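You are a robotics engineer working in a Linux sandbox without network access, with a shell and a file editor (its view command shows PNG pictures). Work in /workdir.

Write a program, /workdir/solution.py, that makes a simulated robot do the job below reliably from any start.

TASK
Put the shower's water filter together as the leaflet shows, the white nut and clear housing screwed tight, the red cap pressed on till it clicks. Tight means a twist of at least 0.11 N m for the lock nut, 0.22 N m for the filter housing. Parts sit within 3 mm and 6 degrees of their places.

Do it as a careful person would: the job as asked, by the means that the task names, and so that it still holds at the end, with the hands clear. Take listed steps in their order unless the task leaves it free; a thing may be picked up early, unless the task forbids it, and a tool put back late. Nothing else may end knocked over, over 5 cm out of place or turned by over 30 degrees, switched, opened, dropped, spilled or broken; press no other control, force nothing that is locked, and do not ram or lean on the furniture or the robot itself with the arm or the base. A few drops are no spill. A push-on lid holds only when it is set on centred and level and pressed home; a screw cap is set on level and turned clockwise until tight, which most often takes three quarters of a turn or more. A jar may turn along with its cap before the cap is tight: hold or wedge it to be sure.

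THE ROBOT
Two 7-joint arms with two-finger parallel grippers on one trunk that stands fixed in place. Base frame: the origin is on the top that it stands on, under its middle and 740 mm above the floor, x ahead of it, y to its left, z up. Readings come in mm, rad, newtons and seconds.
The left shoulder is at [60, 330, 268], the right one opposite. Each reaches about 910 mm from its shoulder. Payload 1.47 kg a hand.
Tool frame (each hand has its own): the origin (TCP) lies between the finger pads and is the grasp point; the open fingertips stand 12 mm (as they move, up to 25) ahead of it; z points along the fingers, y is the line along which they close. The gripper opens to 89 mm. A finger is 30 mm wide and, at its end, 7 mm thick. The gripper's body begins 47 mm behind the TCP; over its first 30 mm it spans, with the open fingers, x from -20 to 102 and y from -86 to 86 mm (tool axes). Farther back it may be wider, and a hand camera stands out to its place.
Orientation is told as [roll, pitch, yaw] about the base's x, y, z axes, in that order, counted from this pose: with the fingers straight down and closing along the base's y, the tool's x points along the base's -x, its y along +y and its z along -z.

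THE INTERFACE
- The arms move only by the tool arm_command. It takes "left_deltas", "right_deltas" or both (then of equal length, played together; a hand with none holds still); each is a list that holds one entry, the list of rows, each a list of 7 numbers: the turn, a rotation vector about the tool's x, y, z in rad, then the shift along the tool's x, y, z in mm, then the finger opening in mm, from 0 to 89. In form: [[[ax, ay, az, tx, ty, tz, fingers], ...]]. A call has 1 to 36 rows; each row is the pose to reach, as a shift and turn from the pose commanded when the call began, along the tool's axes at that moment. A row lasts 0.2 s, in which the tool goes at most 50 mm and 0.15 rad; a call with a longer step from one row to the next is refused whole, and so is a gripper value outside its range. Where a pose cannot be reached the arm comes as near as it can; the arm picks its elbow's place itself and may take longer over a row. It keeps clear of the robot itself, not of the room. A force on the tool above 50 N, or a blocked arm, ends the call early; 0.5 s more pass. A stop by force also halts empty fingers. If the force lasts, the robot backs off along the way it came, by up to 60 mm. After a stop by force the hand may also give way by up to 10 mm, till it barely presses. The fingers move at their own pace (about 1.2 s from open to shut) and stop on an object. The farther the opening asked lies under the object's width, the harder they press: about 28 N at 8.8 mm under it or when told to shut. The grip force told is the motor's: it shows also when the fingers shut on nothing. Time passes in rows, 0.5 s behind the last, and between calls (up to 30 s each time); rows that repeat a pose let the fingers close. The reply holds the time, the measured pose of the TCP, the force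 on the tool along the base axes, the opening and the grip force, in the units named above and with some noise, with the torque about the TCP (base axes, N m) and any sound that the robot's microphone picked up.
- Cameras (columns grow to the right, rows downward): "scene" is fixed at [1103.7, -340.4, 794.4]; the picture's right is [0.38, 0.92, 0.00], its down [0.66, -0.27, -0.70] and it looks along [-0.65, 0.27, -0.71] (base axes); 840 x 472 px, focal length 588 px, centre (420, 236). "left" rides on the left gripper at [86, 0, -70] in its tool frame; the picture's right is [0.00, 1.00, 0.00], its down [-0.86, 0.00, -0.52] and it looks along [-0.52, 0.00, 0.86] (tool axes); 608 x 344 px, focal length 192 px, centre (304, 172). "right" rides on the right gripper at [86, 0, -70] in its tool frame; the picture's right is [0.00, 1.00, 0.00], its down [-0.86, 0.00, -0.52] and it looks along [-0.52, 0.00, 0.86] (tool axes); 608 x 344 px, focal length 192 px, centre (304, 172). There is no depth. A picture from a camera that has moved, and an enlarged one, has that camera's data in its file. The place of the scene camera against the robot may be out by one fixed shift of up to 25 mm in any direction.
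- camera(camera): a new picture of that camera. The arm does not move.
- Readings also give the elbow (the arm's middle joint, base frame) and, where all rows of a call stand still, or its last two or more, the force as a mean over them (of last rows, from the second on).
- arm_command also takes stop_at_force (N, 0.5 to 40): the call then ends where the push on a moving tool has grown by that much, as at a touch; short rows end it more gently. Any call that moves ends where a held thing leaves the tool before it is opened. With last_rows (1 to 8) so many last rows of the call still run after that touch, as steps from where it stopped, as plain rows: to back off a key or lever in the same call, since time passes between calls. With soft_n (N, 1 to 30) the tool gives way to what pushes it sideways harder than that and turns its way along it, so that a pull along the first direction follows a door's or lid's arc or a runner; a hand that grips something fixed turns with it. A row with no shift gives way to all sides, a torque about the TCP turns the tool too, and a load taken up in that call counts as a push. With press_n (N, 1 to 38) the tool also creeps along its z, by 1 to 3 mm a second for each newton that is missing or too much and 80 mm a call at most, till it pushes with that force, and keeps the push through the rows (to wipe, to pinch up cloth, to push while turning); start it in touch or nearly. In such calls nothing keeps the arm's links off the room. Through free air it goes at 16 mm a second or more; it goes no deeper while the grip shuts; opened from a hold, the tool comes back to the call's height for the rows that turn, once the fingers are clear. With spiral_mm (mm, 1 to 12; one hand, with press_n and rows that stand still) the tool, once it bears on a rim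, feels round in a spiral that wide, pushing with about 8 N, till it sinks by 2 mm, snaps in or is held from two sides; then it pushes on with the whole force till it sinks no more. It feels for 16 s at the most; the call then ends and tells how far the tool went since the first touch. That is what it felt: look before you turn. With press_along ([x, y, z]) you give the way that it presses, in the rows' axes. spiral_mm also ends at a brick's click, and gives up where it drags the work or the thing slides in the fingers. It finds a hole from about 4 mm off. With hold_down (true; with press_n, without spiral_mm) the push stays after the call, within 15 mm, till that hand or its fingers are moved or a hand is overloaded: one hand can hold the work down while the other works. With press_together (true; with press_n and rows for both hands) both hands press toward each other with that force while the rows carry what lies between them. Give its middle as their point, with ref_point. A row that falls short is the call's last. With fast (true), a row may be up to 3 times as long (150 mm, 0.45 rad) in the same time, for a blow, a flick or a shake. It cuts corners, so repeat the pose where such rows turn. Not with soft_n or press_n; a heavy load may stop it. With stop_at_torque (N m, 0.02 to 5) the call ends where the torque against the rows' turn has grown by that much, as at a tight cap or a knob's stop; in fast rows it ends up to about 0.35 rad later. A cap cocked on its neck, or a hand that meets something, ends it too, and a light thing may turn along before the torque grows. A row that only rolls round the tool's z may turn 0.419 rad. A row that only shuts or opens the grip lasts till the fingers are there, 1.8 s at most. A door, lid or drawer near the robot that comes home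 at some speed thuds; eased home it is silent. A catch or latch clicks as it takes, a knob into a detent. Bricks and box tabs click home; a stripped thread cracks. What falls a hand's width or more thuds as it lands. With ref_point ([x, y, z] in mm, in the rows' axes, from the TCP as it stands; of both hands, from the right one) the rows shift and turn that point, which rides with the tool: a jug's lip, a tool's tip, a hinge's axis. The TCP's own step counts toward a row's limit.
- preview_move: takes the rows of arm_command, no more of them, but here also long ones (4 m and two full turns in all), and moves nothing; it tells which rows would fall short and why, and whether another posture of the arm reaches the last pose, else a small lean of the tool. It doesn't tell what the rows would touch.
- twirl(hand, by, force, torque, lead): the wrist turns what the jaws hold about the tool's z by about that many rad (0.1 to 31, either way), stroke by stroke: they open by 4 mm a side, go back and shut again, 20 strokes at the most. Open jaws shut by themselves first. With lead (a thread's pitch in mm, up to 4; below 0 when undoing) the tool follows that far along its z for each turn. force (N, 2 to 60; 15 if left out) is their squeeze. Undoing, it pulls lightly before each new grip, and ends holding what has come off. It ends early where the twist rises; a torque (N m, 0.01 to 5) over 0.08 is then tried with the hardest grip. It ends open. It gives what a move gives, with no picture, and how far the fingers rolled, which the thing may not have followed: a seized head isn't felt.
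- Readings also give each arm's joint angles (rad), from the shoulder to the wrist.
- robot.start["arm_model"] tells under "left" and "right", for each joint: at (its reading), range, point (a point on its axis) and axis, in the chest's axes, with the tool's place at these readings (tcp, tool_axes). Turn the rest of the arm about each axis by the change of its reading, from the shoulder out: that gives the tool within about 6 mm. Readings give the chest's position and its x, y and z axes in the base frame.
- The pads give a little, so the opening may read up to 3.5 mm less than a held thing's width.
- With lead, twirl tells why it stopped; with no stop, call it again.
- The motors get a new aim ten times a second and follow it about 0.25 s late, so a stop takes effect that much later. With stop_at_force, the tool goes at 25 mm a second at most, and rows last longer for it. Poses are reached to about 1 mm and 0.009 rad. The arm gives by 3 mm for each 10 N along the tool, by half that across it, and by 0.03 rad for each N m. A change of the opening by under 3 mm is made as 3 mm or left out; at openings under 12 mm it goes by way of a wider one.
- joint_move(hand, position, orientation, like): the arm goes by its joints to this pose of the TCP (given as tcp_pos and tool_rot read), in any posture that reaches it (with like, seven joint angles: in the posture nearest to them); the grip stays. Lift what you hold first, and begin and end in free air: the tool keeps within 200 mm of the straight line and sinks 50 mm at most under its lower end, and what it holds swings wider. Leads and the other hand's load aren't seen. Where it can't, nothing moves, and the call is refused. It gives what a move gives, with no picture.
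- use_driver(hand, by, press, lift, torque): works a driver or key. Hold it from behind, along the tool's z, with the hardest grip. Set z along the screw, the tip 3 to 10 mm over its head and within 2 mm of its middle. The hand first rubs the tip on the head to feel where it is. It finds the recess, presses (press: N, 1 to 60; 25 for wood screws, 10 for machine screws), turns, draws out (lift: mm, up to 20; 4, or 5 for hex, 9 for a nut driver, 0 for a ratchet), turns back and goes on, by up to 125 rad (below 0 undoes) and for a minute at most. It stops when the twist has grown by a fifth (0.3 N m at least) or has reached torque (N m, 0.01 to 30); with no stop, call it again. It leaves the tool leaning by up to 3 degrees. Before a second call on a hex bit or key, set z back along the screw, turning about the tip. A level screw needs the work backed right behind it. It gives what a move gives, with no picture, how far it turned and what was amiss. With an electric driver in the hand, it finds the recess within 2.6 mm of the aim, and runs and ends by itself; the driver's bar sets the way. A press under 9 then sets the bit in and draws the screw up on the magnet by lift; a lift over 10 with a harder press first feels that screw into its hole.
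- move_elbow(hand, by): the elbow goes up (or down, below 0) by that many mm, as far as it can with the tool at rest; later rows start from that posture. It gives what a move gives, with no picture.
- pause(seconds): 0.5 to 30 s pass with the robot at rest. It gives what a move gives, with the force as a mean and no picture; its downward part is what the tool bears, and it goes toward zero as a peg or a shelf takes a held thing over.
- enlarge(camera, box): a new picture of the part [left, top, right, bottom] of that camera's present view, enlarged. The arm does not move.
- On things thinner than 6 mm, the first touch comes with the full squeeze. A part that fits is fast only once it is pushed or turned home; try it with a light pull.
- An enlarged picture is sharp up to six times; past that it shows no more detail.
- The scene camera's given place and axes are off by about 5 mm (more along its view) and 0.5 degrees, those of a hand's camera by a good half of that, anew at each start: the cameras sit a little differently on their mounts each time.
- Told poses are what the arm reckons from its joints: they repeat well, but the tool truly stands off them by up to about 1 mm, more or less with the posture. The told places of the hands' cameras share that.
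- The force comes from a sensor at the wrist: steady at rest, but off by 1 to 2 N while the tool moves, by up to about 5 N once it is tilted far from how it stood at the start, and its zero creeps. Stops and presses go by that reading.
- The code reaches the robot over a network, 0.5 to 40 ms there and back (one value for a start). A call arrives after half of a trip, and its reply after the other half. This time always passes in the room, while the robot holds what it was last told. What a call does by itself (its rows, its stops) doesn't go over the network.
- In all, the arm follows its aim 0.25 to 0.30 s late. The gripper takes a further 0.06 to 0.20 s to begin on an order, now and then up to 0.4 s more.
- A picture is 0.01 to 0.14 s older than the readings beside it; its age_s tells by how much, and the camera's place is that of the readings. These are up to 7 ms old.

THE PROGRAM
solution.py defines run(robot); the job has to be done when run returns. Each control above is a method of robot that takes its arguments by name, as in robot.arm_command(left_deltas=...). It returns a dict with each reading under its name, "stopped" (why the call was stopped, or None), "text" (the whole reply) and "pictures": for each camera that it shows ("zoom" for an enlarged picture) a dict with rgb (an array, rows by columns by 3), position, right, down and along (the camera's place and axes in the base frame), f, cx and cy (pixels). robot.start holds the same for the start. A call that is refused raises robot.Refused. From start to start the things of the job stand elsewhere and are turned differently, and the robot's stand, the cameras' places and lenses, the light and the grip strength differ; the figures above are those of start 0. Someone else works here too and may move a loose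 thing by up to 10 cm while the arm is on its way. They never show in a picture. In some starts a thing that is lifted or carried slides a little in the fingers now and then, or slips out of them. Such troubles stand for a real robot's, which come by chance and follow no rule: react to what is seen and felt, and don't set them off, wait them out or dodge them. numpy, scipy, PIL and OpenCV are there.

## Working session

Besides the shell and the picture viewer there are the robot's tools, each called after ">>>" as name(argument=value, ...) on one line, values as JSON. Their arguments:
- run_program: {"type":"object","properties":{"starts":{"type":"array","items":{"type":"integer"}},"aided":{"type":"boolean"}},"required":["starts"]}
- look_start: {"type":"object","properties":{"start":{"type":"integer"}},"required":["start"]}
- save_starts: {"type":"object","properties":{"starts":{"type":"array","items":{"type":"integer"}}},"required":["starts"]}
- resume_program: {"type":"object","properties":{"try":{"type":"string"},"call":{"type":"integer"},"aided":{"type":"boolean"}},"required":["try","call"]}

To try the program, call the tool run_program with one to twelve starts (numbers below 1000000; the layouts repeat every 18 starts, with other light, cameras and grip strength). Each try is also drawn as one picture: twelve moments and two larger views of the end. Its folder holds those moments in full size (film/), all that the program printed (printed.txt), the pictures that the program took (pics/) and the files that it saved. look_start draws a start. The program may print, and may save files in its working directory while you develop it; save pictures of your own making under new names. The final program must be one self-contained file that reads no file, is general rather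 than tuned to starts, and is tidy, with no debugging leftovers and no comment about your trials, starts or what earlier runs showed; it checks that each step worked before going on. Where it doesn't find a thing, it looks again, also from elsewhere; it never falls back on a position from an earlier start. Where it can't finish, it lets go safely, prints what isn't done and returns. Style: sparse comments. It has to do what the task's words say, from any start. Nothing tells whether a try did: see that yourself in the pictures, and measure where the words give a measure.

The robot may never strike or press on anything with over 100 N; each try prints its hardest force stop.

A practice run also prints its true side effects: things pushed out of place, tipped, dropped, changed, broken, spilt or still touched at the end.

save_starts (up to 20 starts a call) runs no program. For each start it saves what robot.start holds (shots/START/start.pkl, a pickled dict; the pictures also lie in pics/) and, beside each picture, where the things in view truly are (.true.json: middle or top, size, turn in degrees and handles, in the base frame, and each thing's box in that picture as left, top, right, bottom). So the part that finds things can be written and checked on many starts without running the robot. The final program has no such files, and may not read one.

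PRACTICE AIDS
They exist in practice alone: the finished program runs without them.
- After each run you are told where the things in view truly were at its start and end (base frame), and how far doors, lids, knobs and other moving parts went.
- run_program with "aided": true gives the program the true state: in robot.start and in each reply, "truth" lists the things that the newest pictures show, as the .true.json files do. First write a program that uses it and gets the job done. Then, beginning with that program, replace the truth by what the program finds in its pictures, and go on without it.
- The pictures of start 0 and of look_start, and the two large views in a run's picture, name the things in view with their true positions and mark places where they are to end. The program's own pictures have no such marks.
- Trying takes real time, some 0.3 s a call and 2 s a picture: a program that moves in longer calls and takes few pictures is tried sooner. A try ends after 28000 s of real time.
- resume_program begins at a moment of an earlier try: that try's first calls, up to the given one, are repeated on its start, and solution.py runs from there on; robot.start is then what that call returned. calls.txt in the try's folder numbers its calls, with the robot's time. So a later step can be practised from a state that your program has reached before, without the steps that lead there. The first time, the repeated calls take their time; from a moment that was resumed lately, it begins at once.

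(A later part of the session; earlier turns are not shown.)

```bash
cd /workdir; cat src/c_model.py
```

```text
class Kinematics:
    """One arm's joints, for judging where it can reach."""

    REST = np.array([0, 0, 0, 2.2, 0, 0.6, 0])
    WEIGHTS = np.array([1, 0.5, 1, 0.5, 0.7, 0.5, 0.35])

    def __init__(self, start, hand):
        model = start['arm_model'][hand]
        origin, chest = np.array(start['chest position']), np.array(start['chest axes'])
        self.at, self.limits = np.array(model['at']), np.array(model['range'])
        self.points = origin + np.array(model['point']) @ chest
        self.axes = np.array(model['axis']) @ chest
        self.axes /= np.linalg.norm(self.axes, axis=1)[:, None]
        self.tcp = origin + np.array(model['tcp']) @ chest
        self.tool = Rotation.from_matrix((np.array(model['tool_axes']) @ chest).T).as_matrix()
        self.shoulder = self.points[0, :2]
        # One arm is the other's mirror image, so its rolling joints count the other way.
        self.sense = np.sign(self.axes[0, 2])

    def bearing(self, point):
        dx, dy = point[:2] - self.shoulder
        return np.arctan2(dy, dx)

    def forward(self, joints):
        turns = turned(self.axes * (joints - self.at)[:, None])
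        frame, shift = np.eye(3), np.zeros(3)
        points, axes = np.zeros((7, 3)), np.zeros((7, 3))
        for i in range(7):
            points[i], axes[i] = frame @ self.points[i] + shift, frame @ self.axes[i]
            frame = frame @ turns[i]
            shift = points[i] - frame @ self.points[i]
        return frame @ self.tcp + shift, frame @ self.tool, points, axes

    def step(self, joints, pose, rest=None):
        """Joint angles nearer to the pose, drawn toward a rest posture if given, and the error before."""
        tcp, tool, points, axes = self.forward(joints)
        error = np.r_[(pose[:3] - tcp) / 200, Rotation.from_matrix(leaning(*pose[3:]) @ tool.T).as_rotvec()]
        jacobian = np.vstack([np.cross(axes, tcp - points).T / 200, axes.T])
        inverse = jacobian.T @ np.linalg.inv(jacobian @ jacobian.T + 2e-3 * np.eye(6))
        change = inverse @ error
        if rest is not None:
            change += 0.3 * (np.eye(7) - inverse @ jacobian) @ (rest - joints)
        low, high = self.limits.T
        change *= 0.4 / max(abs(change).max(), 0.4)
        return np.clip(joints + change, low + 0.03, high - 0.03), np.linalg.norm(error)

    def solve(self, pose):
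        """Joint angles for a pose and how awkward they are, or None and infinity."""
        rest = self.REST + np.eye(7)[0] * self.sense * self.bearing(pose)
        joints = rest + np.eye(7)[6] * self.sense * wrap(self.bearing(pose) - pose[3])
        for k in range(45):
            joints, error = self.step(joints, pose, rest if k < 12 else None)
            if error < 4e-3:
                slack = abs(joints - self.limits.T).min(0)
                awkward = np.sum(((joints - rest) * self.WEIGHTS) ** 2) + 3 * np.exp(-slack / 0.12).sum()
                by_other_arm = np.linalg.norm(pose[:2] - self.shoulder * [1, -1]) < 215
                return joints, awkward + 16 * by_other_arm
        return None, np.inf

    def links(self, joints):
        """Balls along the forearm, and along the outer half of the upper arm."""
        _, shoulder, _, elbow, wrist = self.forward(joints)[2][:5]
        return [np.array([np.r_[elbow + share * (end - elbow), 55] for share in shares])
                for end, shares in ((wrist, (0, 0.3, 0.6, 0.8)), (shoulder, (0.25, 0.5)))]


def fingertip(opening):
    """How far the fingertips stand ahead of the TCP."""
    return np.interp(opening, [0, 14, 28, 42, 50, 60, 75, 89], [24.3, 24.8, 24.8, 23.6, 22.7, 20.6, 17, 12])


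def grip_pose(part, foot, azimuth, side):
    """The pose that holds a part standing at the foot. The ring is taken by its wall, on that side."""
    tip = fingertip(part.width)
    ahead = tip * np.sin(LEAN) - 15 * np.cos(LEAN) + 0.5
    above = tip * np.cos(LEAN) + 15 * np.sin(LEAN) + part.depth
    offset = above * UP - ahead * heading(azimuth) + side * RING_WALL * heading(azimuth + np.pi / 2)
    return np.r_[foot + offset, azimuth, LEAN]


def pinch_pose(part, point, azimuth, tilt):
    """The pose that has that point of a part between the fingers' ends."""
    return np.r_[point - (fingertip(part.width) - 7) * leaning(azimuth, tilt)[:, 2], azimuth, tilt]


def hand_balls(pose, opening):
    """Balls (x, y, z, radius) that cover the fingers, hand, camera and wrist."""
    tip, half = fingertip(opening), opening / 2
    balls = [(x, half + 3.5, tip - back, 3.5) for x in (-12, -4, 4, 12) for back in (3, 10)]
    balls += [(x, half + 7, tip - back, 7) for x in (-9, 0, 9) for back in (20, 34)]
    balls += [(0, half + 16, tip - 52, 16), (0, half + 20, -62, 22), (0, 30, -70, 24), (0, 14, -105, 42)]
    balls += [(x, -y, z, r) for x, y, z, r in balls]
    balls += [(0, 0, -70, 24), (-36, 0, -105, 28), (50, 0, -75, 18), (82, 0, -72, 28)]
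    balls += [(0, 0, -150, 48), (0, 0, -200, 48)]
    balls += [(76 * np.cos(a), 76 * np.sin(a), -247, 58) for a in np.arange(8) * np.pi / 4]
    balls = np.array(balls)
    balls[:, :3] = pose[:3] + balls[:, :3] @ leaning(*pose[3:]).T
    return balls


def grip_balls(part, foot, azimuth, side):
    """The hand at a part, both open and shut on it."""
    pose = grip_pose(part, foot, azimuth, side)
    return np.vstack([hand_balls(pose, opening) for opening in (part.opening, part.width)])


def outside(points, outline):
    """Distance outside a convex outline; below zero inside it."""
    sides = np.roll(outline, -1, 0) - outline
    normals = sides[:, ::-1] * [1, -1] / np.linalg.norm(sides, axis=1)[:, None]
    normals *= np.sign(((outline - outline.mean(0)) * normals).sum(1))[:, None]
    return ((points[..., None, :2] - outline) * normals).sum(-1).max(-1)


def gap(balls, across, top):
    """The least room between the balls and a thing of that height, given their level distances from it."""
    return (np.hypot(np.maximum(across, 0), np.maximum(balls[:, 2] - top, 0)) - balls[:, 3]).min()


class Table:
    """What is known to stand on the table."""

    def __init__(self, shoulders):
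        self.spots, self.trays, self.tent, self.tallest = {}, [], None, 150
        self.posts = [(xy, 62, 340) for xy in shoulders] + [(np.mean(shoulders, 0), 48, 900)]

    def floor(self, xy):
        return TRAY_FLOOR if any(outside(xy, tray) < 6 for tray in self.trays) else 0

    def tent_corners(self):
        if self.tent is None:
            return []
        spot, yaw = self.tent
        section = ((-TENT_FOOT, 0), (TENT_FOOT, 0), (TENT_RIDGE, TENT_TOP))
        return [np.r_[spot, z] + u * heading(yaw) + v * heading(yaw + np.pi / 2)
                for u in (-TENT_HALF, TENT_HALF) for v, z in section]

    def tent_gap(self, balls):
        """Room to the leaflet, taken as wider and deeper by the doubt about its place."""
        if self.tent is None:
            return np.inf
        spot, yaw = self.tent
        u, v = ((balls[:, :2] - spot) @ heading(yaw + turn)[:2] for turn in (0, np.pi / 2))
        z = balls[:, 2]
        faces = [((sign * v - TENT_FOOT - TENT_DOUBT) * TENT_TOP + z * run) / np.hypot(TENT_TOP, run)
                 for sign, run in ((-1, TENT_FOOT + TENT_RIDGE), (1, TENT_FOOT - TENT_RIDGE))]
        section = np.maximum(np.max(faces + [z - TENT_TOP], 0), 0)
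        return (np.hypot(section, np.maximum(abs(u) - TENT_HALF - TENT_DOUBT, 0)) - balls[:, 3]).min()

    def rim_gap(self, balls):
        return min((gap(balls, abs(outside(balls, tray) + 3.5) - 3.5, TRAY_RIM) for tray in self.trays), default=np.inf)

    def crowding(self, balls, ignore):
        """A cost that is near zero in the open, and 3 or more where the balls may touch something."""
        def post(xy, radius, top):
            return gap(balls, np.linalg.norm(balls[:, :2] - xy, axis=1) - radius, top)

        gaps = [(self.tent_gap(balls) - 8, 15), (self.rim_gap(balls), 1.5)]
        gaps += [(post(*each) - 5, 10) for each in self.posts]
        sizes = {part.name: (part.radius, part.height + RACK_TOP) for part in PARTS}
        for name, spot in self.spots.items():
            if name != ignore:
                radius, top = sizes.get(name, (35, 140))
                tall = top > 100
                gaps.append((post(spot.xy, radius + tall * spot.doubt, top) - 1 - 7 * tall, 2 + 8 * tall))
        return sum(3 * np.exp(-room / scale) if room > 0 else 3 - 5 * room / scale for room, scale in gaps)
```

```bash
cd /workdir; cat src/d_rig.py
```

```text
class Rig:
    """The arms and cameras. A pose is (x, y, z, azimuth, tilt)."""

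    def __init__(self, robot):
        self.robot, self.reading = robot, robot.start
        self.arms = {hand: Kinematics(robot.start, hand) for hand in HANDS}
        self.table = Table([arm.shoulder for arm in self.arms.values()])
        self.first = {camera: View(picture) for camera, picture in robot.start['pictures'].items()}
        self.mounts = {hand: (self.tool(hand).T @ (self.first[hand].place - self.tcp(hand)),
                              self.tool(hand).T @ self.first[hand].axes) for hand in HANDS}
        self.mount_error = {}
        self.opening = dict.fromkeys(HANDS, 89)
        self.held = None
        self.heard = []

    def read(self, hand, key):
        return np.array(self.reading[f'{hand}_{key}'], float)

    def tcp(self, hand):
        return self.read(hand, 'tcp_pos')

    def tool(self, hand):
        return rotation(self.read(hand, 'tool_rot'))

    def pose(self, hand):
        x, y, z = self.tool(hand).T
        return np.r_[self.tcp(hand), np.arctan2(y[0], -y[1]), np.arctan2(x[2], -z[2])]

    def rolled_to(self, hand, joint):
        """The azimuth of the upright hand at which its last joint is rolled that far clockwise."""
        return self.pose(hand)[3] + self.arms[hand].sense * self.read(hand, 'joint angles')[6] - joint

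    def note(self, hand, reply):
        self.reading = reply
        if reply.get('heard'):
            self.heard.append(str(reply['heard']))
        if self.held and self.read(hand, 'gripper_width') < 0.45 * self.held.width:
            name, self.held = self.held.name, None
            raise Retry(f'the {name} slipped out of the fingers')
        if self.held and 'left the tool' in (reply['stopped'] or ''):
            self.command(hand, [[0] * 7] * 5)
            raise Retry(f'the {self.held.name} shifted in the fingers')
        return bool(reply['stopped'])

    def command(self, hand, rows, **options):
        """Plays rows; tells whether they were stopped."""
        rows = np.array(rows, float).tolist()
        try:
            reply = self.robot.arm_command(**{f'{hand}_deltas': [rows]}, **options)
        except self.robot.Refused as reason:
            raise Retry(f'a move was refused ({reason})') from reason
        self.opening[hand] = rows[-1][6]
        return self.note(hand, reply)

    def grip(self, hand, opening):
        self.command(hand, [[0] * 6 + [opening]])

    def between(self, hand, poses, step, turn=0.13):
        """Poses from the present one through the given ones, a step or a turn apart."""
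        last, path = self.pose(hand), []
        for pose in poses:
            count = max(np.linalg.norm((pose - last)[:3]) / step, np.linalg.norm((pose - last)[3:]) / turn)
            count = int(np.ceil(count - 0.05))
            path += [last + (pose - last) * k / count for k in range(1, count + 1)]
            last = pose
        return path or [last]

    def rows(self, hand, path, opening):
        tcp, tool = self.tcp(hand), self.tool(hand)
        rows, last = [], np.zeros(3)
        for pose in path:
            turn = Rotation.from_matrix(tool.T @ leaning(*pose[3:])).as_rotvec()
            if np.linalg.norm(turn - last) > np.pi:
                turn *= 1 - 2 * np.pi / np.linalg.norm(turn)
            rows.append([*turn, *(tool.T @ (pose[:3] - tcp)), opening])
            last = turn
        return rows

    def unwound(self, hand, poses):
        """The same poses with their azimuths counted on from the present one."""
        poses = np.array(poses, float)
        now = self.pose(hand)[3]
        poses[:, 3] += now + wrap(poses[0, 3] - now) - poses[0, 3]
        return poses

    def move(self, hand, *poses, opening=None, step=42, touch=None):
        """Goes straight through the poses; tells whether a force stopped it."""
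        path = self.between(hand, self.unwound(hand, poses), step)
        if step > 10 and len(path) > 1:
            path.insert(-1, 0.2 * path[-2] + 0.8 * path[-1])
        options = {'stop_at_force': touch} if touch else {}
        opening = self.opening[hand] if opening is None else opening
        size = 36 if np.ptp(np.array(path)[:, 3]) < 5.5 else 24
        return any(self.command(hand, self.rows(hand, path[k:k + size], opening), **options)
                   for k in range(0, len(path), size))

    def settle(self, hand, pose):
        for _ in range(3):
            if np.linalg.norm(self.tcp(hand)[:2] - pose[:2]) < 0.45:
                return
            self.move(hand, pose)

    def can_follow(self, hand, poses):
        path = self.between(hand, self.unwound(hand, poses), 400, 0.6)
        rows = np.array(self.rows(hand, path, self.opening[hand])).tolist()
        return 'short' not in self.robot.preview_move(**{f'{hand}_deltas': [rows]})['text']

    def hanging(self):
        return self.held.depth if self.held else 0

    def cruise(self):
        return self.table.tallest + 55 + self.hanging()

    def rise(self, hand):
        """Goes straight up to cruising height, or as far as the arm reaches."""
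        now = self.pose(hand)
        if now[2] < self.cruise() - 1:
            self.move(hand, np.r_[now[:2], self.cruise(), now[3:]])

    def over(self, hand, pose):
        """A pose above the given one, at cruising height and at whichever tilt suits the arm."""
        poses = [np.r_[pose[:2], self.cruise(), pose[3], tilt] for tilt in (pose[4], 0.35)]
        return min(poses, key=lambda each: self.arms[hand].solve(each)[1])

    def clears_leaflet(self, hand, poses):
        """Whether arm, hand and load stay clear of the leaflet, or at least come no nearer."""
        arm, joints, gaps = self.arms[hand], self.read(hand, 'joint angles'), []
        for pose in [self.pose(hand)] + self.between(hand, poses, 25, 0.15):
            joints = arm.step(joints, pose)[0]
            load = np.r_[pose[:2], pose[2] - self.hanging() - 10, 35]
            balls = np.vstack([*arm.links(joints), hand_balls(pose, self.opening[hand]), load])
            gaps.append(self.table.tent_gap(balls))
        return min(gaps) > min(15, gaps[0] - 3)

    def travel(self, hand, goal, then=(), opening=None):
        """Goes over everything to the goal, in a posture that also reaches the poses after it.

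        Tells whether it got there."""
        now = self.pose(hand)
        turn = wrap(goal[3] - now[3])
        for level in (self.cruise(), HIGH - 40 + self.hanging()):
            for spin in (turn, turn - np.copysign(2 * np.pi, turn))[:1 + (abs(turn) > 1)]:
                onward = [np.r_[pose[:3], now[3] + spin, pose[4]] for pose in (goal, *then)]
                way = [np.r_[pose[:2], max(pose[2], level), pose[3:]] for pose in (now, onward[0])] + onward
                if self.clears_leaflet(hand, way) and self.can_follow(hand, way):
                    return self.arrive(hand, way[:3], opening)
        if any(self.arms[hand].solve(pose)[0] is None for pose in (goal, *then)):
            return False
        return self.swing(hand, goal) and self.can_follow(hand, [goal, *then]) and self.arrive(hand, [goal], opening)

    def arrive(self, hand, way, opening):
        if opening not in (None, self.opening[hand]) and way[0][2] > self.tcp(hand)[2] + 20:
            self.move(hand, way[0])
            way = way[:1] * 2 + way[1:]
        self.move(hand, *way, opening=opening)
        miss = self.pose(hand) - way[-1]
        return np.linalg.norm(miss[:3]) < 6 and abs(wrap(miss[3:])).max() < 0.05

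    def inward(self, hand, pose, level):
        """That pose at a given height, drawn toward the shoulder as far as reach demands."""
        arm = self.arms[hand]
        for back in (0, 40, 80, 140, 200):
            high = np.r_[pose[:2], level, pose[3:]]
            high[:3] -= back * heading(arm.bearing(pose))
            joints = arm.solve(high)[0]
            if joints is not None and joints[3] > 1.0:
                break
        return high, joints

    def swing(self, hand, goal):
        """Changes posture by a joint move, high over the leaflet, to end above the goal."""
        level = HIGH + self.hanging()
        high, joints = self.inward(hand, goal, level)
        if joints is None:
            return False
        now = self.pose(hand)
        if now[2] < level - 10:
            self.rise(hand)
            self.move(hand, self.inward(hand, now, level)[0])
        orientation = Rotation.from_matrix(leaning(*high[3:]) @ TOOL_AT_ZERO).as_euler('xyz')
        try:
            reply = self.robot.joint_move(hand=hand, position=high[:3].tolist(),
                                          orientation=orientation.tolist(), like=joints.tolist())
        except self.robot.Refused:
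            return False
        return not self.note(hand, reply)

    def unwind(self, hand):
        """Takes up the arm's usual posture, about where the hand is."""
        now = self.pose(hand)
        self.swing(hand, np.r_[now[:3], self.arms[hand].bearing(now), LEAN])

    def parking(self, hand):
        x, y = self.arms[hand].shoulder
        return np.array([x + 220, y + np.copysign(200, y), HIGH])

    def park(self, hand):
        place = self.parking(hand)
        if np.linalg.norm(self.tcp(hand) - place) > 30:
            self.travel(hand, np.r_[place, self.arms[hand].bearing(place), LEAN if self.held else 0])

    def park_both(self):
        """From the start poses: both hands go up, then out to their sides."""
        paths = {}
        for hand in HANDS:
            now = self.pose(hand)
            paths[hand] = self.between(hand, [np.r_[now[:2], HIGH, now[3:]], np.r_[self.parking(hand), now[3:]]], 42)
        count = max(map(len, paths.values()))
        rows = {f'{hand}_deltas': [np.array(self.rows(hand, path + path[-1:] * (count - len(path)), 89)).tolist()]
                for hand, path in paths.items()}
        self.reading = self.robot.arm_command(**rows)

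    def look(self, camera, point, radius):
        """An enlarged picture of what lies within the radius of a point."""
        whole = copy(self.first[camera])
        if camera in HANDS:
            tool = self.tool(camera)
            whole.place = self.tcp(camera) + tool @ self.mounts[camera][0]
            whole.axes = tool @ self.mounts[camera][1]
        half = radius * whole.f / max((point - whole.place) @ whole.axes[:, 2], 50)
        half = np.minimum(max(half, 12) * whole.size / whole.size[1], whole.size / 2)
        middle = np.clip(whole.pixels(point), half, whole.size - half)
        box = np.round(np.r_[middle - half, middle + half]).astype(int).tolist()
        view = View(self.robot.enlarge(camera=camera, box=box)['pictures']['zoom'], whole.white)
        return view.remounted(tool, self.mount_error[camera]) if camera in self.mount_error else view
```

```bash
cd /workdir; sed -n 1,340p src/e_job.py
```

```text
class Finder:
    """Keeps the table's spots up to date."""

    def __init__(self, rig, done):
        self.rig, self.table, self.done = rig, rig.table, done
        self.searches = {}
        self.upset = False
        # The part that was last lowered onto the filter and may or may not be on it.
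        self.offered = None

    def find(self, view, centre, reach):
        shapes = {part.name: raised(part.shape, 7 if part is RING else 3)
                  for part in PARTS if part not in (*self.done, self.rig.held, self.offered)}
        shapes[BASE] = stack_shape(self.done)
        if self.offered:
            shapes['topped'] = stack_shape([*self.done, self.offered])
        found = view.find(shapes, centre, reach, self.table.tent_corners())
        topped = found.pop('topped', (None, 0))
        if topped[1] > found.get(BASE, (None, 0))[1]:
            found[BASE] = topped
        return found

    def survey(self):
        """Reads the whole table off the scene camera; the hands must be parked."""
        view = View(self.rig.robot.camera(camera='scene')['pictures']['scene'])
        spot, yaw, score = view.leaflet(TABLE_MIDDLE, 420)
        if score > 1:
            self.table.tent = spot, yaw
        trays = sorted(view.trays(TABLE_MIDDLE, 520), key=lambda tray: -cv2.contourArea(np.float32(tray)))
        centres = [(tray.min(0) + tray.max(0)) / 2 for tray in trays[:2]]
        centres += [np.mean(centres, 0)] if len(centres) == 2 else []
        found = self.find(view, TABLE_MIDDLE, 520)
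        for centre in centres:
            tile = self.rig.look('scene', np.r_[centre, 50], 150)
            for name, (xy, score) in self.find(tile, centre, 200).items():
                if score > found.get(name, (None, 0))[1]:
                    found[name] = xy, score
        for name, (xy, _) in found.items():
            old = self.table.spots.get(name)
            if old is None or np.linalg.norm(old.xy - xy) > 45:
                self.table.spots[name] = Spot(xy, 25)

    def glance(self, hand, centre, sought, reach=140):
        """Looks round a point with a hand's camera; tells whether the sought thing shows."""
        view = self.rig.look(hand, np.r_[centre, 40], reach)
        self.table.trays = view.trays(centre, reach)
        found = self.find(view, centre, reach)
        for name, (xy, _) in found.items():
            old = self.table.spots.get(name)
            if old is None or name == sought or np.linalg.norm(old.xy - xy) < 45 or (
                    abs(old.xy - centre).max() < reach - 30 and view.shows(np.r_[old.xy, 140], 30)):
                self.table.spots[name] = Spot(xy, 3)
        if sought not in found:
            self.table.spots.pop(sought, None)
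        if self.upset and sought in FALLEN:
            others = [(xy, 25) for name, (xy, _) in found.items() if name != sought]
            others += [(view.on_plane(view.pixels(np.r_[spot.xy, z]), 20)[:2], 38) for z in range(0, 150, 20)
                       for name, spot in self.table.spots.items() if name in {BASE, HOUSING.name} - {sought}]
            xy, yaw, score = view.find_fallen(sought, centre, reach, self.table.tent_corners(), others)
            if score > found.get(sought, (None, FALLEN[sought][2]))[1]:
                self.table.spots[sought] = Spot(xy, 3, yaw)
        return sought in self.table.spots

    def looks(self, hand, name):
        """Ever wider ways of looking for a thing, one for each step."""
        rig = self.rig
        hands = [hand] if rig.held else HANDS
        for side in hands:
            if not rig.held and rig.opening[side] < 89:
                rig.grip(side, 89)
        if hand and np.linalg.norm(rig.tcp(hand) - rig.parking(hand)) > 30:
            now = rig.pose(hand)
            yield self.glance(hand, now[:2] + 60 * heading(now[3])[:2], name, 220)
        for side in hands:
            rig.park(side)
        yield self.survey()
        for side in hands:
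            arm = rig.arms[side]
            inward = -np.sign(arm.shoulder[1])
            for distance, bearing in ((440, -0.1), (660, 0.05), (660, 0.45), (440, 0.5), (330, 1.0), (600, 0.9)):
                azimuth = inward * bearing
                point = arm.shoulder + distance * heading(azimuth)[:2]
                pose = np.r_[point - 70 * heading(azimuth)[:2], rig.cruise() + 30, azimuth, LEAN]
                if self.table.tent_gap(hand_balls(pose, 89)) < 20:
                    pose[2] = HIGH - 40 + rig.hanging()
                joints = arm.solve(pose)[0]
                if joints is None or self.table.tent_gap(np.vstack(arm.links(joints))) < 20:
                    continue
                for other in hands:
                    if other != side:
                        rig.park(other)
                if rig.travel(side, pose):
                    yield self.glance(side, point, name, 220)
            rig.park(side)
        yield self.survey()

    def spot(self, hand, name):
        """Where a thing is, searching on until it is known."""
        if name not in self.table.spots:
            for _ in self.searches.setdefault(name, self.looks(hand, name)):
                if name in self.table.spots:
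                    break
            else:
                raise Failed(f'the {name} is nowhere to be seen')
        return self.table.spots[name].xy

    def confirmed(self, name, xy):
        self.table.spots[name] = Spot(xy, 0)
        self.searches.pop(name, None)


class Job:
    """Fits the parts one after the other."""

    def __init__(self, robot):
        self.rig = Rig(robot)
        self.table = self.rig.table
        self.done = []
        self.finder = Finder(self.rig, self.done)
        self.hand = None
        self.stance = self.origin = self.offset = None
        self.laid, self.balked = None, []

    def stances(self, part, hand, foot, ignore, sides, step):
        """The ways in which a hand can hold a part that stands at the foot, with their costs."""
        arm, found = self.rig.arms[hand], []
        for azimuth in np.arange(-np.pi, np.pi, step):
            for side in sides:
                cost = self.table.crowding(grip_balls(part, foot, azimuth, side), ignore)
                if cost > 25:
                    continue
                joints, awkward = arm.solve(grip_pose(part, foot, azimuth, side))
                if joints is not None:
                    forearm, upper_arm = arm.links(joints)
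                    cost += 0.5 * awkward + self.table.crowding(forearm, None)
                    cost += 8 * (self.table.tent_gap(upper_arm) < 15)
                    found.append(Stance(cost, hand, azimuth, side))
        return found

    def placings(self, part, hand, sides):
        foot = np.r_[self.finder.spot(self.hand, BASE), part.rest]
        return self.stances(part, hand, foot, BASE, sides, 0.26)

    def pickings(self, part, hands):
        """Stances for picking, best first, each charged with the placing that has to follow."""
        xy = self.finder.spot(self.hand, part.name)
        foot = np.r_[xy, RACK_TOP if part is RING else self.table.floor(xy)]
        sides, plans = (-1, 1) if part is RING else (0,), []
        for hand in hands:
            placings = self.placings(part, hand, sides)
            for pick in self.stances(part, hand, foot, part.name, sides, 0.175):
                costs = [place.cost + 0.4 * abs(wrap(place.azimuth - pick.azimuth))
                         for place in placings if place.side == pick.side]
                if hand == self.hand:
                    extra = 0.2 * abs(wrap(pick.azimuth - self.rig.pose(hand)[3]))
                else:
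                    extra = 1.5
                extra += 2 * sum(alike(pick, old, 0.45) for old in self.balked)
                if costs:
                    plans.append(pick._replace(cost=pick.cost + min(costs) + extra))
        return sorted(plans)

    def use(self, hand):
        for other in HANDS:
            if other != hand:
                self.rig.park(other)
        self.hand = hand

    def first_reached(self, stances, way, opening=None):
        """Travels to the start of the way for the first stance that allows it."""
        tried = []
        for stance in stances:
            if len(tried) < 8 and not any(alike(stance, old, 0.3) for old in tried):
                tried.append(stance)
                self.use(stance.hand)
                goal, *then = way(stance)
                if self.rig.travel(stance.hand, goal, then, opening):
                    return stance
        self.balked += tried
        raise Retry('no way to reach there was found')

    def stand_by(self, hand, back=70):
        """Brings the empty hand to where it looks down on the filter, and finds its axis."""
        for _ in range(4):
            axis = self.finder.spot(self.hand, BASE)
            facing = self.rig.pose(hand)[3]
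            stances = sorted(self.placings(NUT, hand, (0,)), key=lambda s: s.cost + abs(wrap(s.azimuth - facing)))
            self.first_reached(stances, lambda s: [
                np.r_[axis - back * heading(s.azimuth)[:2], self.rig.cruise(), s.azimuth, LEAN]], 89)
            if self.finder.glance(hand, axis, BASE) and np.linalg.norm(self.table.spots[BASE].xy - axis) < 40:
                return self.table.spots[BASE].xy
        raise Retry('the base was not where it seemed to be')

    def refine(self, views, guess, reach):
        """A better guess at a camera's mount error and the filter's axis, and its worst miss."""
        sights = []
        for view, tool in views:
            seen = view.remounted(tool, guess[:6])
            rough, score = seen.fit(guess[6:], stack_shape(self.done).circles, reach)
            if score < 0.1:
                raise Retry('the base was lost from view while it was being measured')
            for circles, spread in ((stack_top(self.done), 0.3), ([FLANGE], 0.8)):
                z = circles[0][1]
                pixel = seen.pixels(np.r_[seen.fit(rough, circles, 1.6 + reach / 7)[0], z])
                sights.append((view, tool, pixel, z, spread))

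        def misses(x):
            offsets = [(view.remounted(tool, x[:6]).on_plane(pixel, z)[:2] - x[6:]) / spread
                       for view, tool, pixel, z, spread in sights]
            return np.r_[np.ravel(offsets), x[:3] / 3, x[3:6] / 0.005]

        best = least_squares(misses, guess, loss='soft_l1', f_scale=2, x_scale='jac')
        return best.x, abs(best.fun).max()

    def calibrate(self, hand):
        """Works out how the camera sits on the hand, from views all round the filter."""
        rig, axis, views = self.rig, self.stand_by(hand), []
        over = self.upright(rig.cruise(), 89)
        outlooks = ((2.2, 0, 0, 0), (1.1, 40, 0, 45), (0, 0, 35, -25), (-1.1, 0, -35, 0), (-2.2, -25, 0, 45))
        for roll, back, across, up in outlooks:
            azimuth = rig.rolled_to(hand, roll)
            shift = up * UP - back * heading(azimuth) - across * heading(azimuth + np.pi / 2)
            rig.move(hand, rig.pose(hand), np.r_[over[:3] + shift, azimuth, 0])
            views.append((rig.look(hand, np.r_[axis, 75], 60), rig.tool(hand)))
        guess = np.r_[np.zeros(6), axis]
        for reach in (14, 3):
            guess, worst = self.refine(views, guess, reach)
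        if worst > 7:
            raise Retry('the views of the base do not agree')
        rig.mount_error[hand] = guess[:6]
        self.finder.confirmed(BASE, guess[6:])

    def hover(self, part, plans, back, opening):
        """Goes above the part, and that far back from it, in the best stance that can be reached."""
        foot = np.r_[self.table.spots[part.name].xy, TRAY_FLOOR]

        def way(stance):
            grip = grip_pose(part, foot, stance.azimuth, stance.side)
            return [np.r_[grip[:2] - back * heading(stance.azimuth)[:2], self.rig.cruise(), grip[3:]], grip]

        return self.first_reached(plans, way, opening)

    def approach(self, part):
        """Finds the part from close by, with the hand that suits it best."""
        rig = self.rig
        for _ in range(8):
            self.table.trays = []
            plans = self.pickings(part, HANDS)
            if plans and plans[0].hand not in rig.mount_error:
                self.calibrate(plans[0].hand)
            xy = self.finder.spot(self.hand, part.name)
            hand = self.hover(part, plans, 45, 89).hand
            if hand not in rig.mount_error:
                self.calibrate(hand)
            elif self.finder.glance(hand, xy, part.name) and np.linalg.norm(self.table.spots[part.name].xy - xy) < 60:
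                return self.table.spots[part.name]
        raise Retry(f'the {part.name} was not where it seemed to be')

    def drag(self, part, foot):
        """Slides a part toward more room, with the corner of one finger in its hole."""
        rig, hand, hook, options = self.rig, self.hand, part._replace(width=26, depth=part.height - 3.5), []
        for toward, side in product(np.arange(16) * np.pi / 8, (-1, 1)):
            room = self.table.crowding(np.array([[*(foot + 28 * heading(toward)), part.radius + 15]]), part.name)
            between = foot + (hook.width / 2 + 3.5) * heading(toward)
            options.append((grip_pose(hook, between, toward + side * np.pi / 2, 0), room, []))
        pose = self.ease_to(part, options, hook.width)
        lateral = heading(pose[3] + np.pi / 2)
        way = 28 * np.sign((pose[:3] - foot) @ lateral) * lateral
        rig.move(hand, pose, step=3, touch=2)
        rig.move(hand, rig.pose(hand) + np.r_[way, 0, 0], step=3, touch=8)
        rig.move(hand, rig.pose(hand) - np.r_[way / 20, 0, 0])
        rig.rise(hand)
        self.table.spots[part.name] = Spot((foot + way)[:2], 5)

    def balk(self, trouble):
        self.balked.append(self.stance)
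        raise Retry(trouble)

    def close_on(self, part, pose):
        """Comes down to the pose and shuts the fingers on the part."""
        rig, hand = self.rig, self.hand
        if rig.move(hand, pose, step=4, touch=3):
            if rig.tcp(hand)[2] > pose[2] + 3:
                self.balk(f'the fingers met something at the {part.name}')
            rig.move(hand, rig.pose(hand) + [0, 0, 0.8, 0, 0])
        rig.grip(hand, 0)
        if abs(rig.read(hand, 'gripper_width') - part.width) > 1.9:
            self.balk(f'the fingers did not close well on the {part.name}')
        rig.held = part
        self.table.spots.pop(part.name, None)

    def grasp(self, part, foot):
        rig, (_, hand, azimuth, side) = self.rig, self.stance
        pose = grip_pose(part, foot, azimuth, side)
        rig.move(hand, pose + [0, 0, part.height - part.depth + 6, 0, 0])
        self.close_on(part, pose)
        lateral = heading(azimuth + np.pi / 2)
        offset = foot - rig.tcp(hand)
        self.offset = rig.tool(hand).T @ (offset - (offset @ lateral + side * RING_WALL) * lateral)
        self.table.trays = []

    def pick(self, part):
        rig = self.rig
        xy, _, yaw = self.approach(part)
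        if yaw is not None:
            ends = [end for end in (yaw, yaw + np.pi) if self.laid is None or np.cos(end - self.laid) >= 0]
            tops = [yaw] if part is HOUSING else ends
            self.turn_over(part, np.r_[xy, self.table.floor(xy) + part.width / 2], tops)
            raise Retry(f'the {part.name} lay on its side')
        self.stance = self.hover(part, self.pickings(part, [self.hand]), 0, part.opening)
        _, hand, azimuth, side = self.stance
        floors = [self.table.floor(xy)] + [RACK_TOP] * (part is RING)
        foot = np.r_[xy, floors[-1]]
        hemmed_in = self.table.rim_gap(np.vstack([grip_balls(part, foot, azimuth, side), [*foot, part.radius - 9]])) < 1
        above = grip_pose(part, foot + (part.height - part.depth + 24) * UP, azimuth, side)
        if rig.move(hand, above, step=20, touch=5):
            self.balk(f'the hand met something above the {part.name}')
        view = rig.look(hand, foot + part.height * UP, part.radius + 12)
        xy, score, floor = view.fit_level(xy, part.edges, floors, 8)
        if score < 0.15:
            raise Retry(f'the {part.name} is no longer under the hand')
        self.origin = np.r_[xy, floor]
        self.finder.confirmed(part.name, xy)
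        if part is CAP and view.fit(xy, [(CAP_BORE, floor + part.height)], 1.2)[1] > 0.45:
            rig.rise(hand)
            self.turn_over(part, self.origin + 14 * UP, np.arange(12) * np.pi / 6)
            raise Retry(f'the {part.name} lay upside down')
        if hemmed_in and part in (*LAYERS, NUT):
            self.drag(part, self.origin)
            raise Retry(f'the {part.name} lay too near the rim of a tray and was slid clear')
        self.grasp(part._replace(depth=10.5) if hemmed_in and part is CAP else part, self.origin)

    def unhook(self, toward):
        """Levels a ring that hangs askew, with that side on top of the thread, and lets it down again."""
        rig, hand, ring = self.rig, self.hand, RING._replace(opening=72, width=57.4, depth=0)
        foot = np.r_[self.table.spots[BASE].xy, 32] - 5 * heading(toward)
        stances = [Stance(0, hand, azimuth, 0) for azimuth in (toward, toward + np.pi)]
        stances.sort(key=lambda stance: rig.arms[hand].solve(grip_pose(ring, foot, *stance[2:]))[1])
        self.stance = self.first_reached(stances, lambda stance: [
            grip_pose(ring, foot + up * UP, *stance[2:]) for up in (125, 0)], ring.opening)
```

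```bash
cd /workdir; sed -n 341,680p src/e_job.py
```

```text
        grip = grip_pose(ring, foot, *self.stance[2:])
        if rig.move(hand, grip + [0, 0, 14, 0, 0], step=8, touch=4):
            raise Retry('the hand met something above the sealing ring')
        self.close_on(ring, grip)
        # The low side is drawn against the thread and lifted over it; pressed onto the top, the ring levels.
        way = ((0, 8), (8, 8), (8, 20), (9.6, 20), (9.6, -5))
        rig.move(hand, *(grip + np.r_[on * heading(toward) + up * UP, 0, 0] for on, up in way), step=2, touch=6)
        self.let_go(ring.opening)

    def ease_to(self, part, options, opening):
        """Goes to just above the roomiest of the poses, which come with a cost and with balls for a load."""
        rig, hand, ranked = self.rig, self.hand, []
        for pose, cost, load in options:
            joints, awkward = rig.arms[hand].solve(pose)
            if joints is not None:
                balls = np.vstack([hand_balls(pose, opening), rig.arms[hand].links(joints)[0], *load])
                ranked.append((cost + 0.5 * awkward + self.table.crowding(balls, part.name), tuple(pose)))
        for _, pose in sorted(ranked)[:8]:
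            near, above = (np.array(pose) + [0, 0, up, 0, 0] for up in (70, part.radius + 12))
            if rig.travel(hand, rig.over(hand, pose), [near, pose], None if rig.held else opening):
                if rig.move(hand, near, above, step=15, touch=5):
                    raise Retry(f'the hand met something while shifting the {part.name}')
                return np.array(pose)
        raise Retry(f'no way to shift the {part.name} was found')

    def turn_over(self, part, middle, azimuths):
        """Gives a part a quarter turn that brings the side facing one of the azimuths on top.

        Where the arm cannot take it for that, it is laid down at a better angle instead."""
        rig, hand, floor = self.rig, self.hand, self.table.floor(middle[:2])
        lever, upright = (21, 1.22) if part is HOUSING else (5, 1.02)
        options = [(pinch_pose(part, middle + lever * heading(azimuth), azimuth, tilt), cost, [])
                   for azimuth in azimuths for tilt, cost in ((BACKWARD, 0), (0.35, 4), (LEAN, 6))]
        grip = self.ease_to(part, options, part.opening + 6)
        self.stance, self.origin = Stance(0, hand, grip[3], 0), np.r_[middle[:2], floor]
        self.offset = leaning(0, LEAN).T @ UP * -(0.6 * part.height + 15)
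        self.close_on(part, grip)
        rig.move(hand, grip + [0, 0, 70, 0, 0], rig.over(hand, grip))

        # A layer is flat enough to settle on its face after half of the turn.
        stands = grip[4] < (0.5 if part in LAYERS else 0)
        tilt, z = (upright, floor + part.height / 2 + lever) if stands else (grip[4], middle[2])
        rounds = [(0, 1), (45, 6), (90, 9)] + ([] if stands else [(180, 12)])
        options = []
        for far, count in rounds:
            for way, azimuth in product(np.arange(count) * 2 * np.pi / count, np.arange(-np.pi, np.pi, 0.4)):
                point = np.r_[middle[:2], z] + far * heading(way)
                axis = leaning(azimuth, tilt - grip[4])[:, 0]
                load = [np.r_[point + share * part.height * axis, part.radius + 6] for share in (-0.5, -0.15, 0.2)]
                later = 0 if stands else rig.arms[hand].solve(pinch_pose(part, point, azimuth, BACKWARD))[1]
                if later < np.inf:
                    options.append((pinch_pose(part, point, azimuth, tilt), far / 100 + later, load))
        release = self.ease_to(part, options, part.opening + 6)
        rig.move(hand, release - [0, 0, 10, 0, 0], step=2, touch=2)
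        self.table.spots[part.name], self.laid = Spot(release[:2], 5), release[3]
        self.let_go(part.opening + 6)

    def holding(self, foot, azimuth):
        """The pose that puts the held part's foot there."""
        return np.r_[foot - leaning(azimuth, LEAN) @ self.offset, azimuth, LEAN]

    def foot(self):
        return self.rig.tcp(self.hand) + self.rig.tool(self.hand) @ self.offset

    def measure_axis(self):
        """The filter's axis from close by, or None if it is not about where it was."""
        axis = self.table.spots[BASE].xy
        top = stack_top(self.done)
        view = self.rig.look(self.hand, np.r_[axis, 0.6 * top[0][1]], 52)
        shape = stack_shape(self.done)
        axis, score = view.fit(axis, shape.circles, 10)
        if score < shape.least:
            return None
        axis = view.fit(axis, top, 1.6)[0]
        self.finder.confirmed(BASE, axis)
        return axis

    def measure_hold(self, part):
        foot = self.foot()
        view = self.rig.look(self.hand, foot + part.height * UP, part.edges[-1][0] + 11)
        slides = np.arange(-16.5 if part is HOUSING else -7.5, 1 if part is NUT else 5, 1.5)
        xy, score, slide = view.fit_level(foot, lifted(part.edges, foot[2]), slides, 9)
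        if score < 0.12:
            raise Retry(f'the {part.name} sits badly in the fingers')
        foot = np.r_[xy, foot[2] + min(slide + 1.5, 0)]
        self.offset = self.rig.tool(self.hand).T @ (foot - self.rig.tcp(self.hand))

    def carry(self, part):
        """Brings the part next to the filter's top; returns the filter's axis and the hand's azimuth."""
        hand, entry = self.hand, max(part.mouth, 138) + 8

        def way(stance):
            short = axis - (30 + 2 * part.radius) * heading(stance.azimuth)[:2]
            feet = (np.r_[short, entry], np.r_[axis, entry], np.r_[axis, part.rest - 3])
            return [self.holding(foot, stance.azimuth) for foot in feet]

        for _ in range(6):
            axis = self.finder.spot(hand, BASE)
            facing = self.rig.pose(hand)[3]
            stances = self.placings(part, hand, [self.stance.side])
            stances.sort(key=lambda stance: stance.cost + 0.4 * abs(wrap(stance.azimuth - facing)))
            azimuth = self.first_reached(stances, way).azimuth
            measured = self.measure_axis()
            if measured is not None:
                return measured, azimuth
            self.finder.glance(hand, axis, BASE)
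        raise Retry('the base could not be measured')

    def lower(self, part, axis, azimuth):
        """Lowers the part over the axis, trying a little to each side if it lands on something."""
        rig, hand, entry = self.rig, self.hand, max(part.mouth, 138) + 5
        firm, slack, aside = (8, 7, 1.3) if part in LAYERS else (3, 4.5, 2.2) if part is HOUSING else (3, 2.5, 1.3)
        stages = ((part.mouth + 3, 5, 3), (part.mouth - 3, 1.5, 3),
                  (part.rest + 3, 5, firm), (part.rest - slack - 1.5, 1.5, 3))
        rig.move(hand, *(self.holding(np.r_[xy, entry], azimuth) for xy in (self.foot()[:2], axis)))
        for nudge in ((0, 0), (aside, 0), (-aside, 0), (0, aside), (0, -aside)):
            xy = axis + (nudge[0] * heading(azimuth) + nudge[1] * heading(azimuth + np.pi / 2))[:2]
            rig.settle(hand, self.holding(np.r_[xy, self.foot()[2]], azimuth))
            touched = any(rig.move(hand, self.holding(np.r_[xy, z], azimuth), step=step, touch=touch)
                          for z, step, touch in stages if z < self.foot()[2] - 1)
            if self.foot()[2] < part.rest + slack:
                landed = touched or part is RING
                break
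            rig.move(hand, self.holding(self.foot() + 4 * UP, azimuth))
        else:
            landed = part in LAYERS and self.foot()[2] < part.mouth - 10
        if landed and part.seat < NUT.seat and part is not HOUSING:
            landed = rig.look(hand, np.r_[axis, TIP[1]], 14).fit(axis, [TIP], 4)[1] > 0.25
        if not landed:
            rig.move(hand, self.holding(np.r_[xy, entry + 3], azimuth))
        return landed

    def let_go(self, opening):
        self.rig.held = None
        self.rig.grip(self.hand, opening)
        self.rig.rise(self.hand)

    def place(self, part):
        for _ in range(2):
            axis, azimuth = self.carry(part)
            self.measure_hold(part)
            self.table.tallest = max(self.table.tallest, part.rest + part.height)
            self.finder.offered = part
            if self.lower(part, axis, azimuth):
                self.let_go(14 if part is RING else part.opening)
                return
            self.finder.offered = None
        raise Retry(f'the {part.name} would not go on')

    def sits(self, part):
        """Whether the part shows on the filter, at the height where it is let go."""
        rig, hand, axis = self.rig, self.hand, self.table.spots[BASE].xy
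        azimuth, z = rig.pose(hand)[3], part.seat if part is RING else part.rest
        outlook = np.r_[axis - 50 * heading(azimuth)[:2], rig.cruise(), azimuth, LEAN]
        rig.travel(hand, outlook, opening=max(part.opening, 60))
        view = rig.look(hand, np.r_[axis, z + part.height], 42)
        if part is RING:
            axis, score = view.fit(axis, [TIP], 12)
            if score < 0.4:
                return False
            self.finder.confirmed(BASE, axis)
            caught = view.dark_side(axis, 20, BOSS_TOP)
            if caught is not None:
                self.unhook(caught)
                raise Retry('the sealing ring had caught on the thread')
        xy, score = view.fit(axis, lifted(part.edges, z), 8)
        if score - view.colour_penalty(xy, raised(part.shape, z)).item() < part.sure:
            return False
        if part in (NUT, HOUSING, CAP):
            self.finder.confirmed(BASE, xy)
        return True

    def upright(self, z, opening):
        """Stands the hand upright over the filter, in a posture that reaches down to that height."""
        rig, hand, axis = self.rig, self.hand, self.table.spots[BASE].xy
        over = np.r_[axis, rig.cruise() + 10, rig.arms[hand].bearing(axis), 0]
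        if not rig.travel(hand, over, [np.r_[axis, z, over[3:]]], opening):
            raise Failed('the hand cannot stand upright over the filter')
        return over

    def twist(self):
        return self.rig.read(self.hand, 'wrist_torque')[2]

    def stroke(self, part, pose):
        """One light turn and back; returns the twist that it met at its end."""
        rig, hand, thread, turn, push = self.rig, self.hand, THREADS[part.name], 4.7, 3.5
        shares = np.arange(1, 13) / 12
        lead = thread.pitch * turn / (2 * np.pi)
        forth = [[0] * 7, [0, 0, 0, 0, 0, push, 0]]
        rig.command(hand, forth + [[0, 0, turn * s, 0, 0, push + lead * s, 0] for s in shares])
        if rig.read(hand, 'gripper_width') < 0.8 * part.width:
            raise Retry(f'the fingers missed the {part.name}')
        loaded, rolled = self.twist(), (pose[3] - rig.pose(hand)[3] + 0.5) % (2 * np.pi) - 0.5
        back = [[0, 0, 0, 0, 0, -push, 0], [0, 0, 0, 0, 0, -push, thread.opening]]
        rig.command(hand, back + [[0, 0, -rolled * s, 0, 0, -push - lead * s, thread.opening] for s in shares])
        twist = loaded - self.twist()
        if np.linalg.norm(rig.tcp(hand) - pose[:3]) > 1:
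            rig.move(hand, pose)
        return twist

    def tighten(self, part, push, pose):
        """Turns while pressing the base onto the table so that it cannot follow; returns the twist."""
        rig, hand, twists = self.rig, self.hand, []
        rig.grip(hand, 0)
        rig.command(hand, [[0] * 7] * 3, press_n=push)
        for count, step in ((5, 0.1), (2, 0.03), (2, 0.03)):
            rig.command(hand, [[0, 0, step * k, 0, 0, 0, 0] for k in range(1, count + 1)], press_n=push)
            # Fingers that have slid down onto the pad no longer twist the nut alone.
            if part is NUT and rig.tcp(hand)[2] - fingertip(part.width) < part.seat + 1.5:
                break
            twists.append(self.twist())
        pose[:2] = rig.tcp(hand)[:2]
        rise = 0.6 * max(rig.read(hand, 'contact_force')[2], 0)
        rig.command(hand, [[0, 0, 0, 0, 0, -rise, 0], [0, 0, 0, 0, 0, -rise, THREADS[part.name].opening]])
        rig.move(hand, pose)
        self.finder.confirmed(BASE, pose[:2].copy())
        return max(twists) - self.twist() if twists else None

    def touch_top(self, top):
        """Brings the shut fingertips onto the filter's top; returns the height felt."""
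        rig, hand, tip = self.rig, self.hand, fingertip(0)
        axis, azimuth = self.table.spots[BASE].xy, rig.pose(hand)[3]
        rig.move(hand, np.r_[axis, top + tip + 20, azimuth, 0])
        rig.grip(hand, 0)
        if not rig.move(hand, np.r_[axis, top + tip + 4, azimuth, 0], step=5, touch=2):
            rig.move(hand, np.r_[axis, top + tip - 5, azimuth, 0], step=1, touch=2)
        return rig.tcp(hand)[2] - tip

    def screw(self, part):
        rig, hand, thread = self.rig, self.hand, THREADS[part.name]
        pose = self.upright(thread.grip_z, thread.opening)
        pose[3] = rig.rolled_to(hand, -2.35)
        rig.move(hand, rig.pose(hand), pose)
        pose[2] = thread.grip_z
        if rig.move(hand, pose, step=5, touch=4):
            raise Retry(f'the fingers met something at the {part.name}')
        push, best = thread.push, 0
        for _ in range(7):
            if best < 2 * thread.seated and not any(self.stroke(part, pose) > thread.seated for _ in range(13)):
                raise Failed(f'the {part.name} turns without end')
            twist = self.tighten(part, push, pose)
            push += -2 if twist is None else 1
            best = max(best, twist or 0)
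            if best >= thread.aim:
                break
        if best < thread.tight:
            raise Failed(f'the {part.name} does not get tight')
        print(f'The {part.name} took a twist of {best:.2f} N m.')
        top = part.seat + part.height
        felt = self.touch_top(top)
        self.let_go(0)
        if abs(felt - top) > 2.8:
            raise Failed(f'the {part.name} is tight but {felt - top:.0f} mm off its seat')

    def press(self, part):
        rig, hand, top = self.rig, self.hand, part.rest + part.height
        self.upright(top + fingertip(0), 0)
        if abs(self.touch_top(top) - top) > 4:
            raise Retry(f'the {part.name} was not felt on the filter')
        for force in (14, 22, 30):
            rig.command(hand, [[0] * 7] * 5, press_n=force)
            if any('snap' in sound or 'click' in sound for sound in rig.heard):
                break
        else:
            raise Failed(f'the {part.name} did not click')
        self.let_go(0)

    def put_back(self):
        """Sets a held part down where it was taken, and clears the hand."""
        rig, hand, part = self.rig, self.hand, self.rig.held
        if part:
            with suppress(Retry):
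                rig.travel(hand, self.holding(self.origin + 50 * UP, self.stance.azimuth))
                below = np.r_[self.foot()[:2], self.origin[2] - 3]
                for _ in range(3):
                    rig.move(hand, self.holding(below, rig.pose(hand)[3]), step=3, touch=3)
                    if self.foot()[2] < below[2] + 25:
                        break
                self.table.spots[part.name] = Spot(below[:2], 5)
        if hand:
            with suppress(Retry):
                self.let_go(max(rig.opening[hand], min(rig.read(hand, 'gripper_width') + 12, 89)))
                if part:
                    rig.unwind(hand)

    def put_on(self, part):
        """Gets the part onto the filter, unless an earlier attempt has left it there."""
        if self.finder.offered:
            self.stand_by(self.hand)
            if self.sits(part):
                return
            self.finder.offered = None
        self.pick(part)
        self.rig.heard.clear()
        self.place(part)
        if not self.sits(part):
            raise Retry(f'the {part.name} does not show on the filter')

    def fit(self, part):
        self.finder.offered, self.laid, self.balked = None, None, []
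        for _ in range(12):
            try:
                self.put_on(part)
                if part.name in THREADS:
                    self.screw(part)
                elif part is CAP:
                    self.press(part)
                self.done.append(part)
                return
            except Retry as trouble:
                print(f'Trying again: {trouble}.')
                self.finder.upset = True
                self.put_back()
        raise Failed(f'the {part.name} could not be fitted')

    def run(self):
        try:
            self.rig.park_both()
            self.finder.survey()
            for tall in (BASE, HOUSING.name):
                self.finder.spot(None, tall)
            for part in PARTS:
                self.fit(part)
            print('The filter is put together.')
        except Exception as trouble:
            print(f'Stopped: {trouble}. Not done:', ', '.join(part.name for part in PARTS if part not in self.done))
            self.put_back()
        if self.hand:
            with suppress(Retry):
                self.rig.park(self.hand)


def run(robot):
    Job(robot).run()
```

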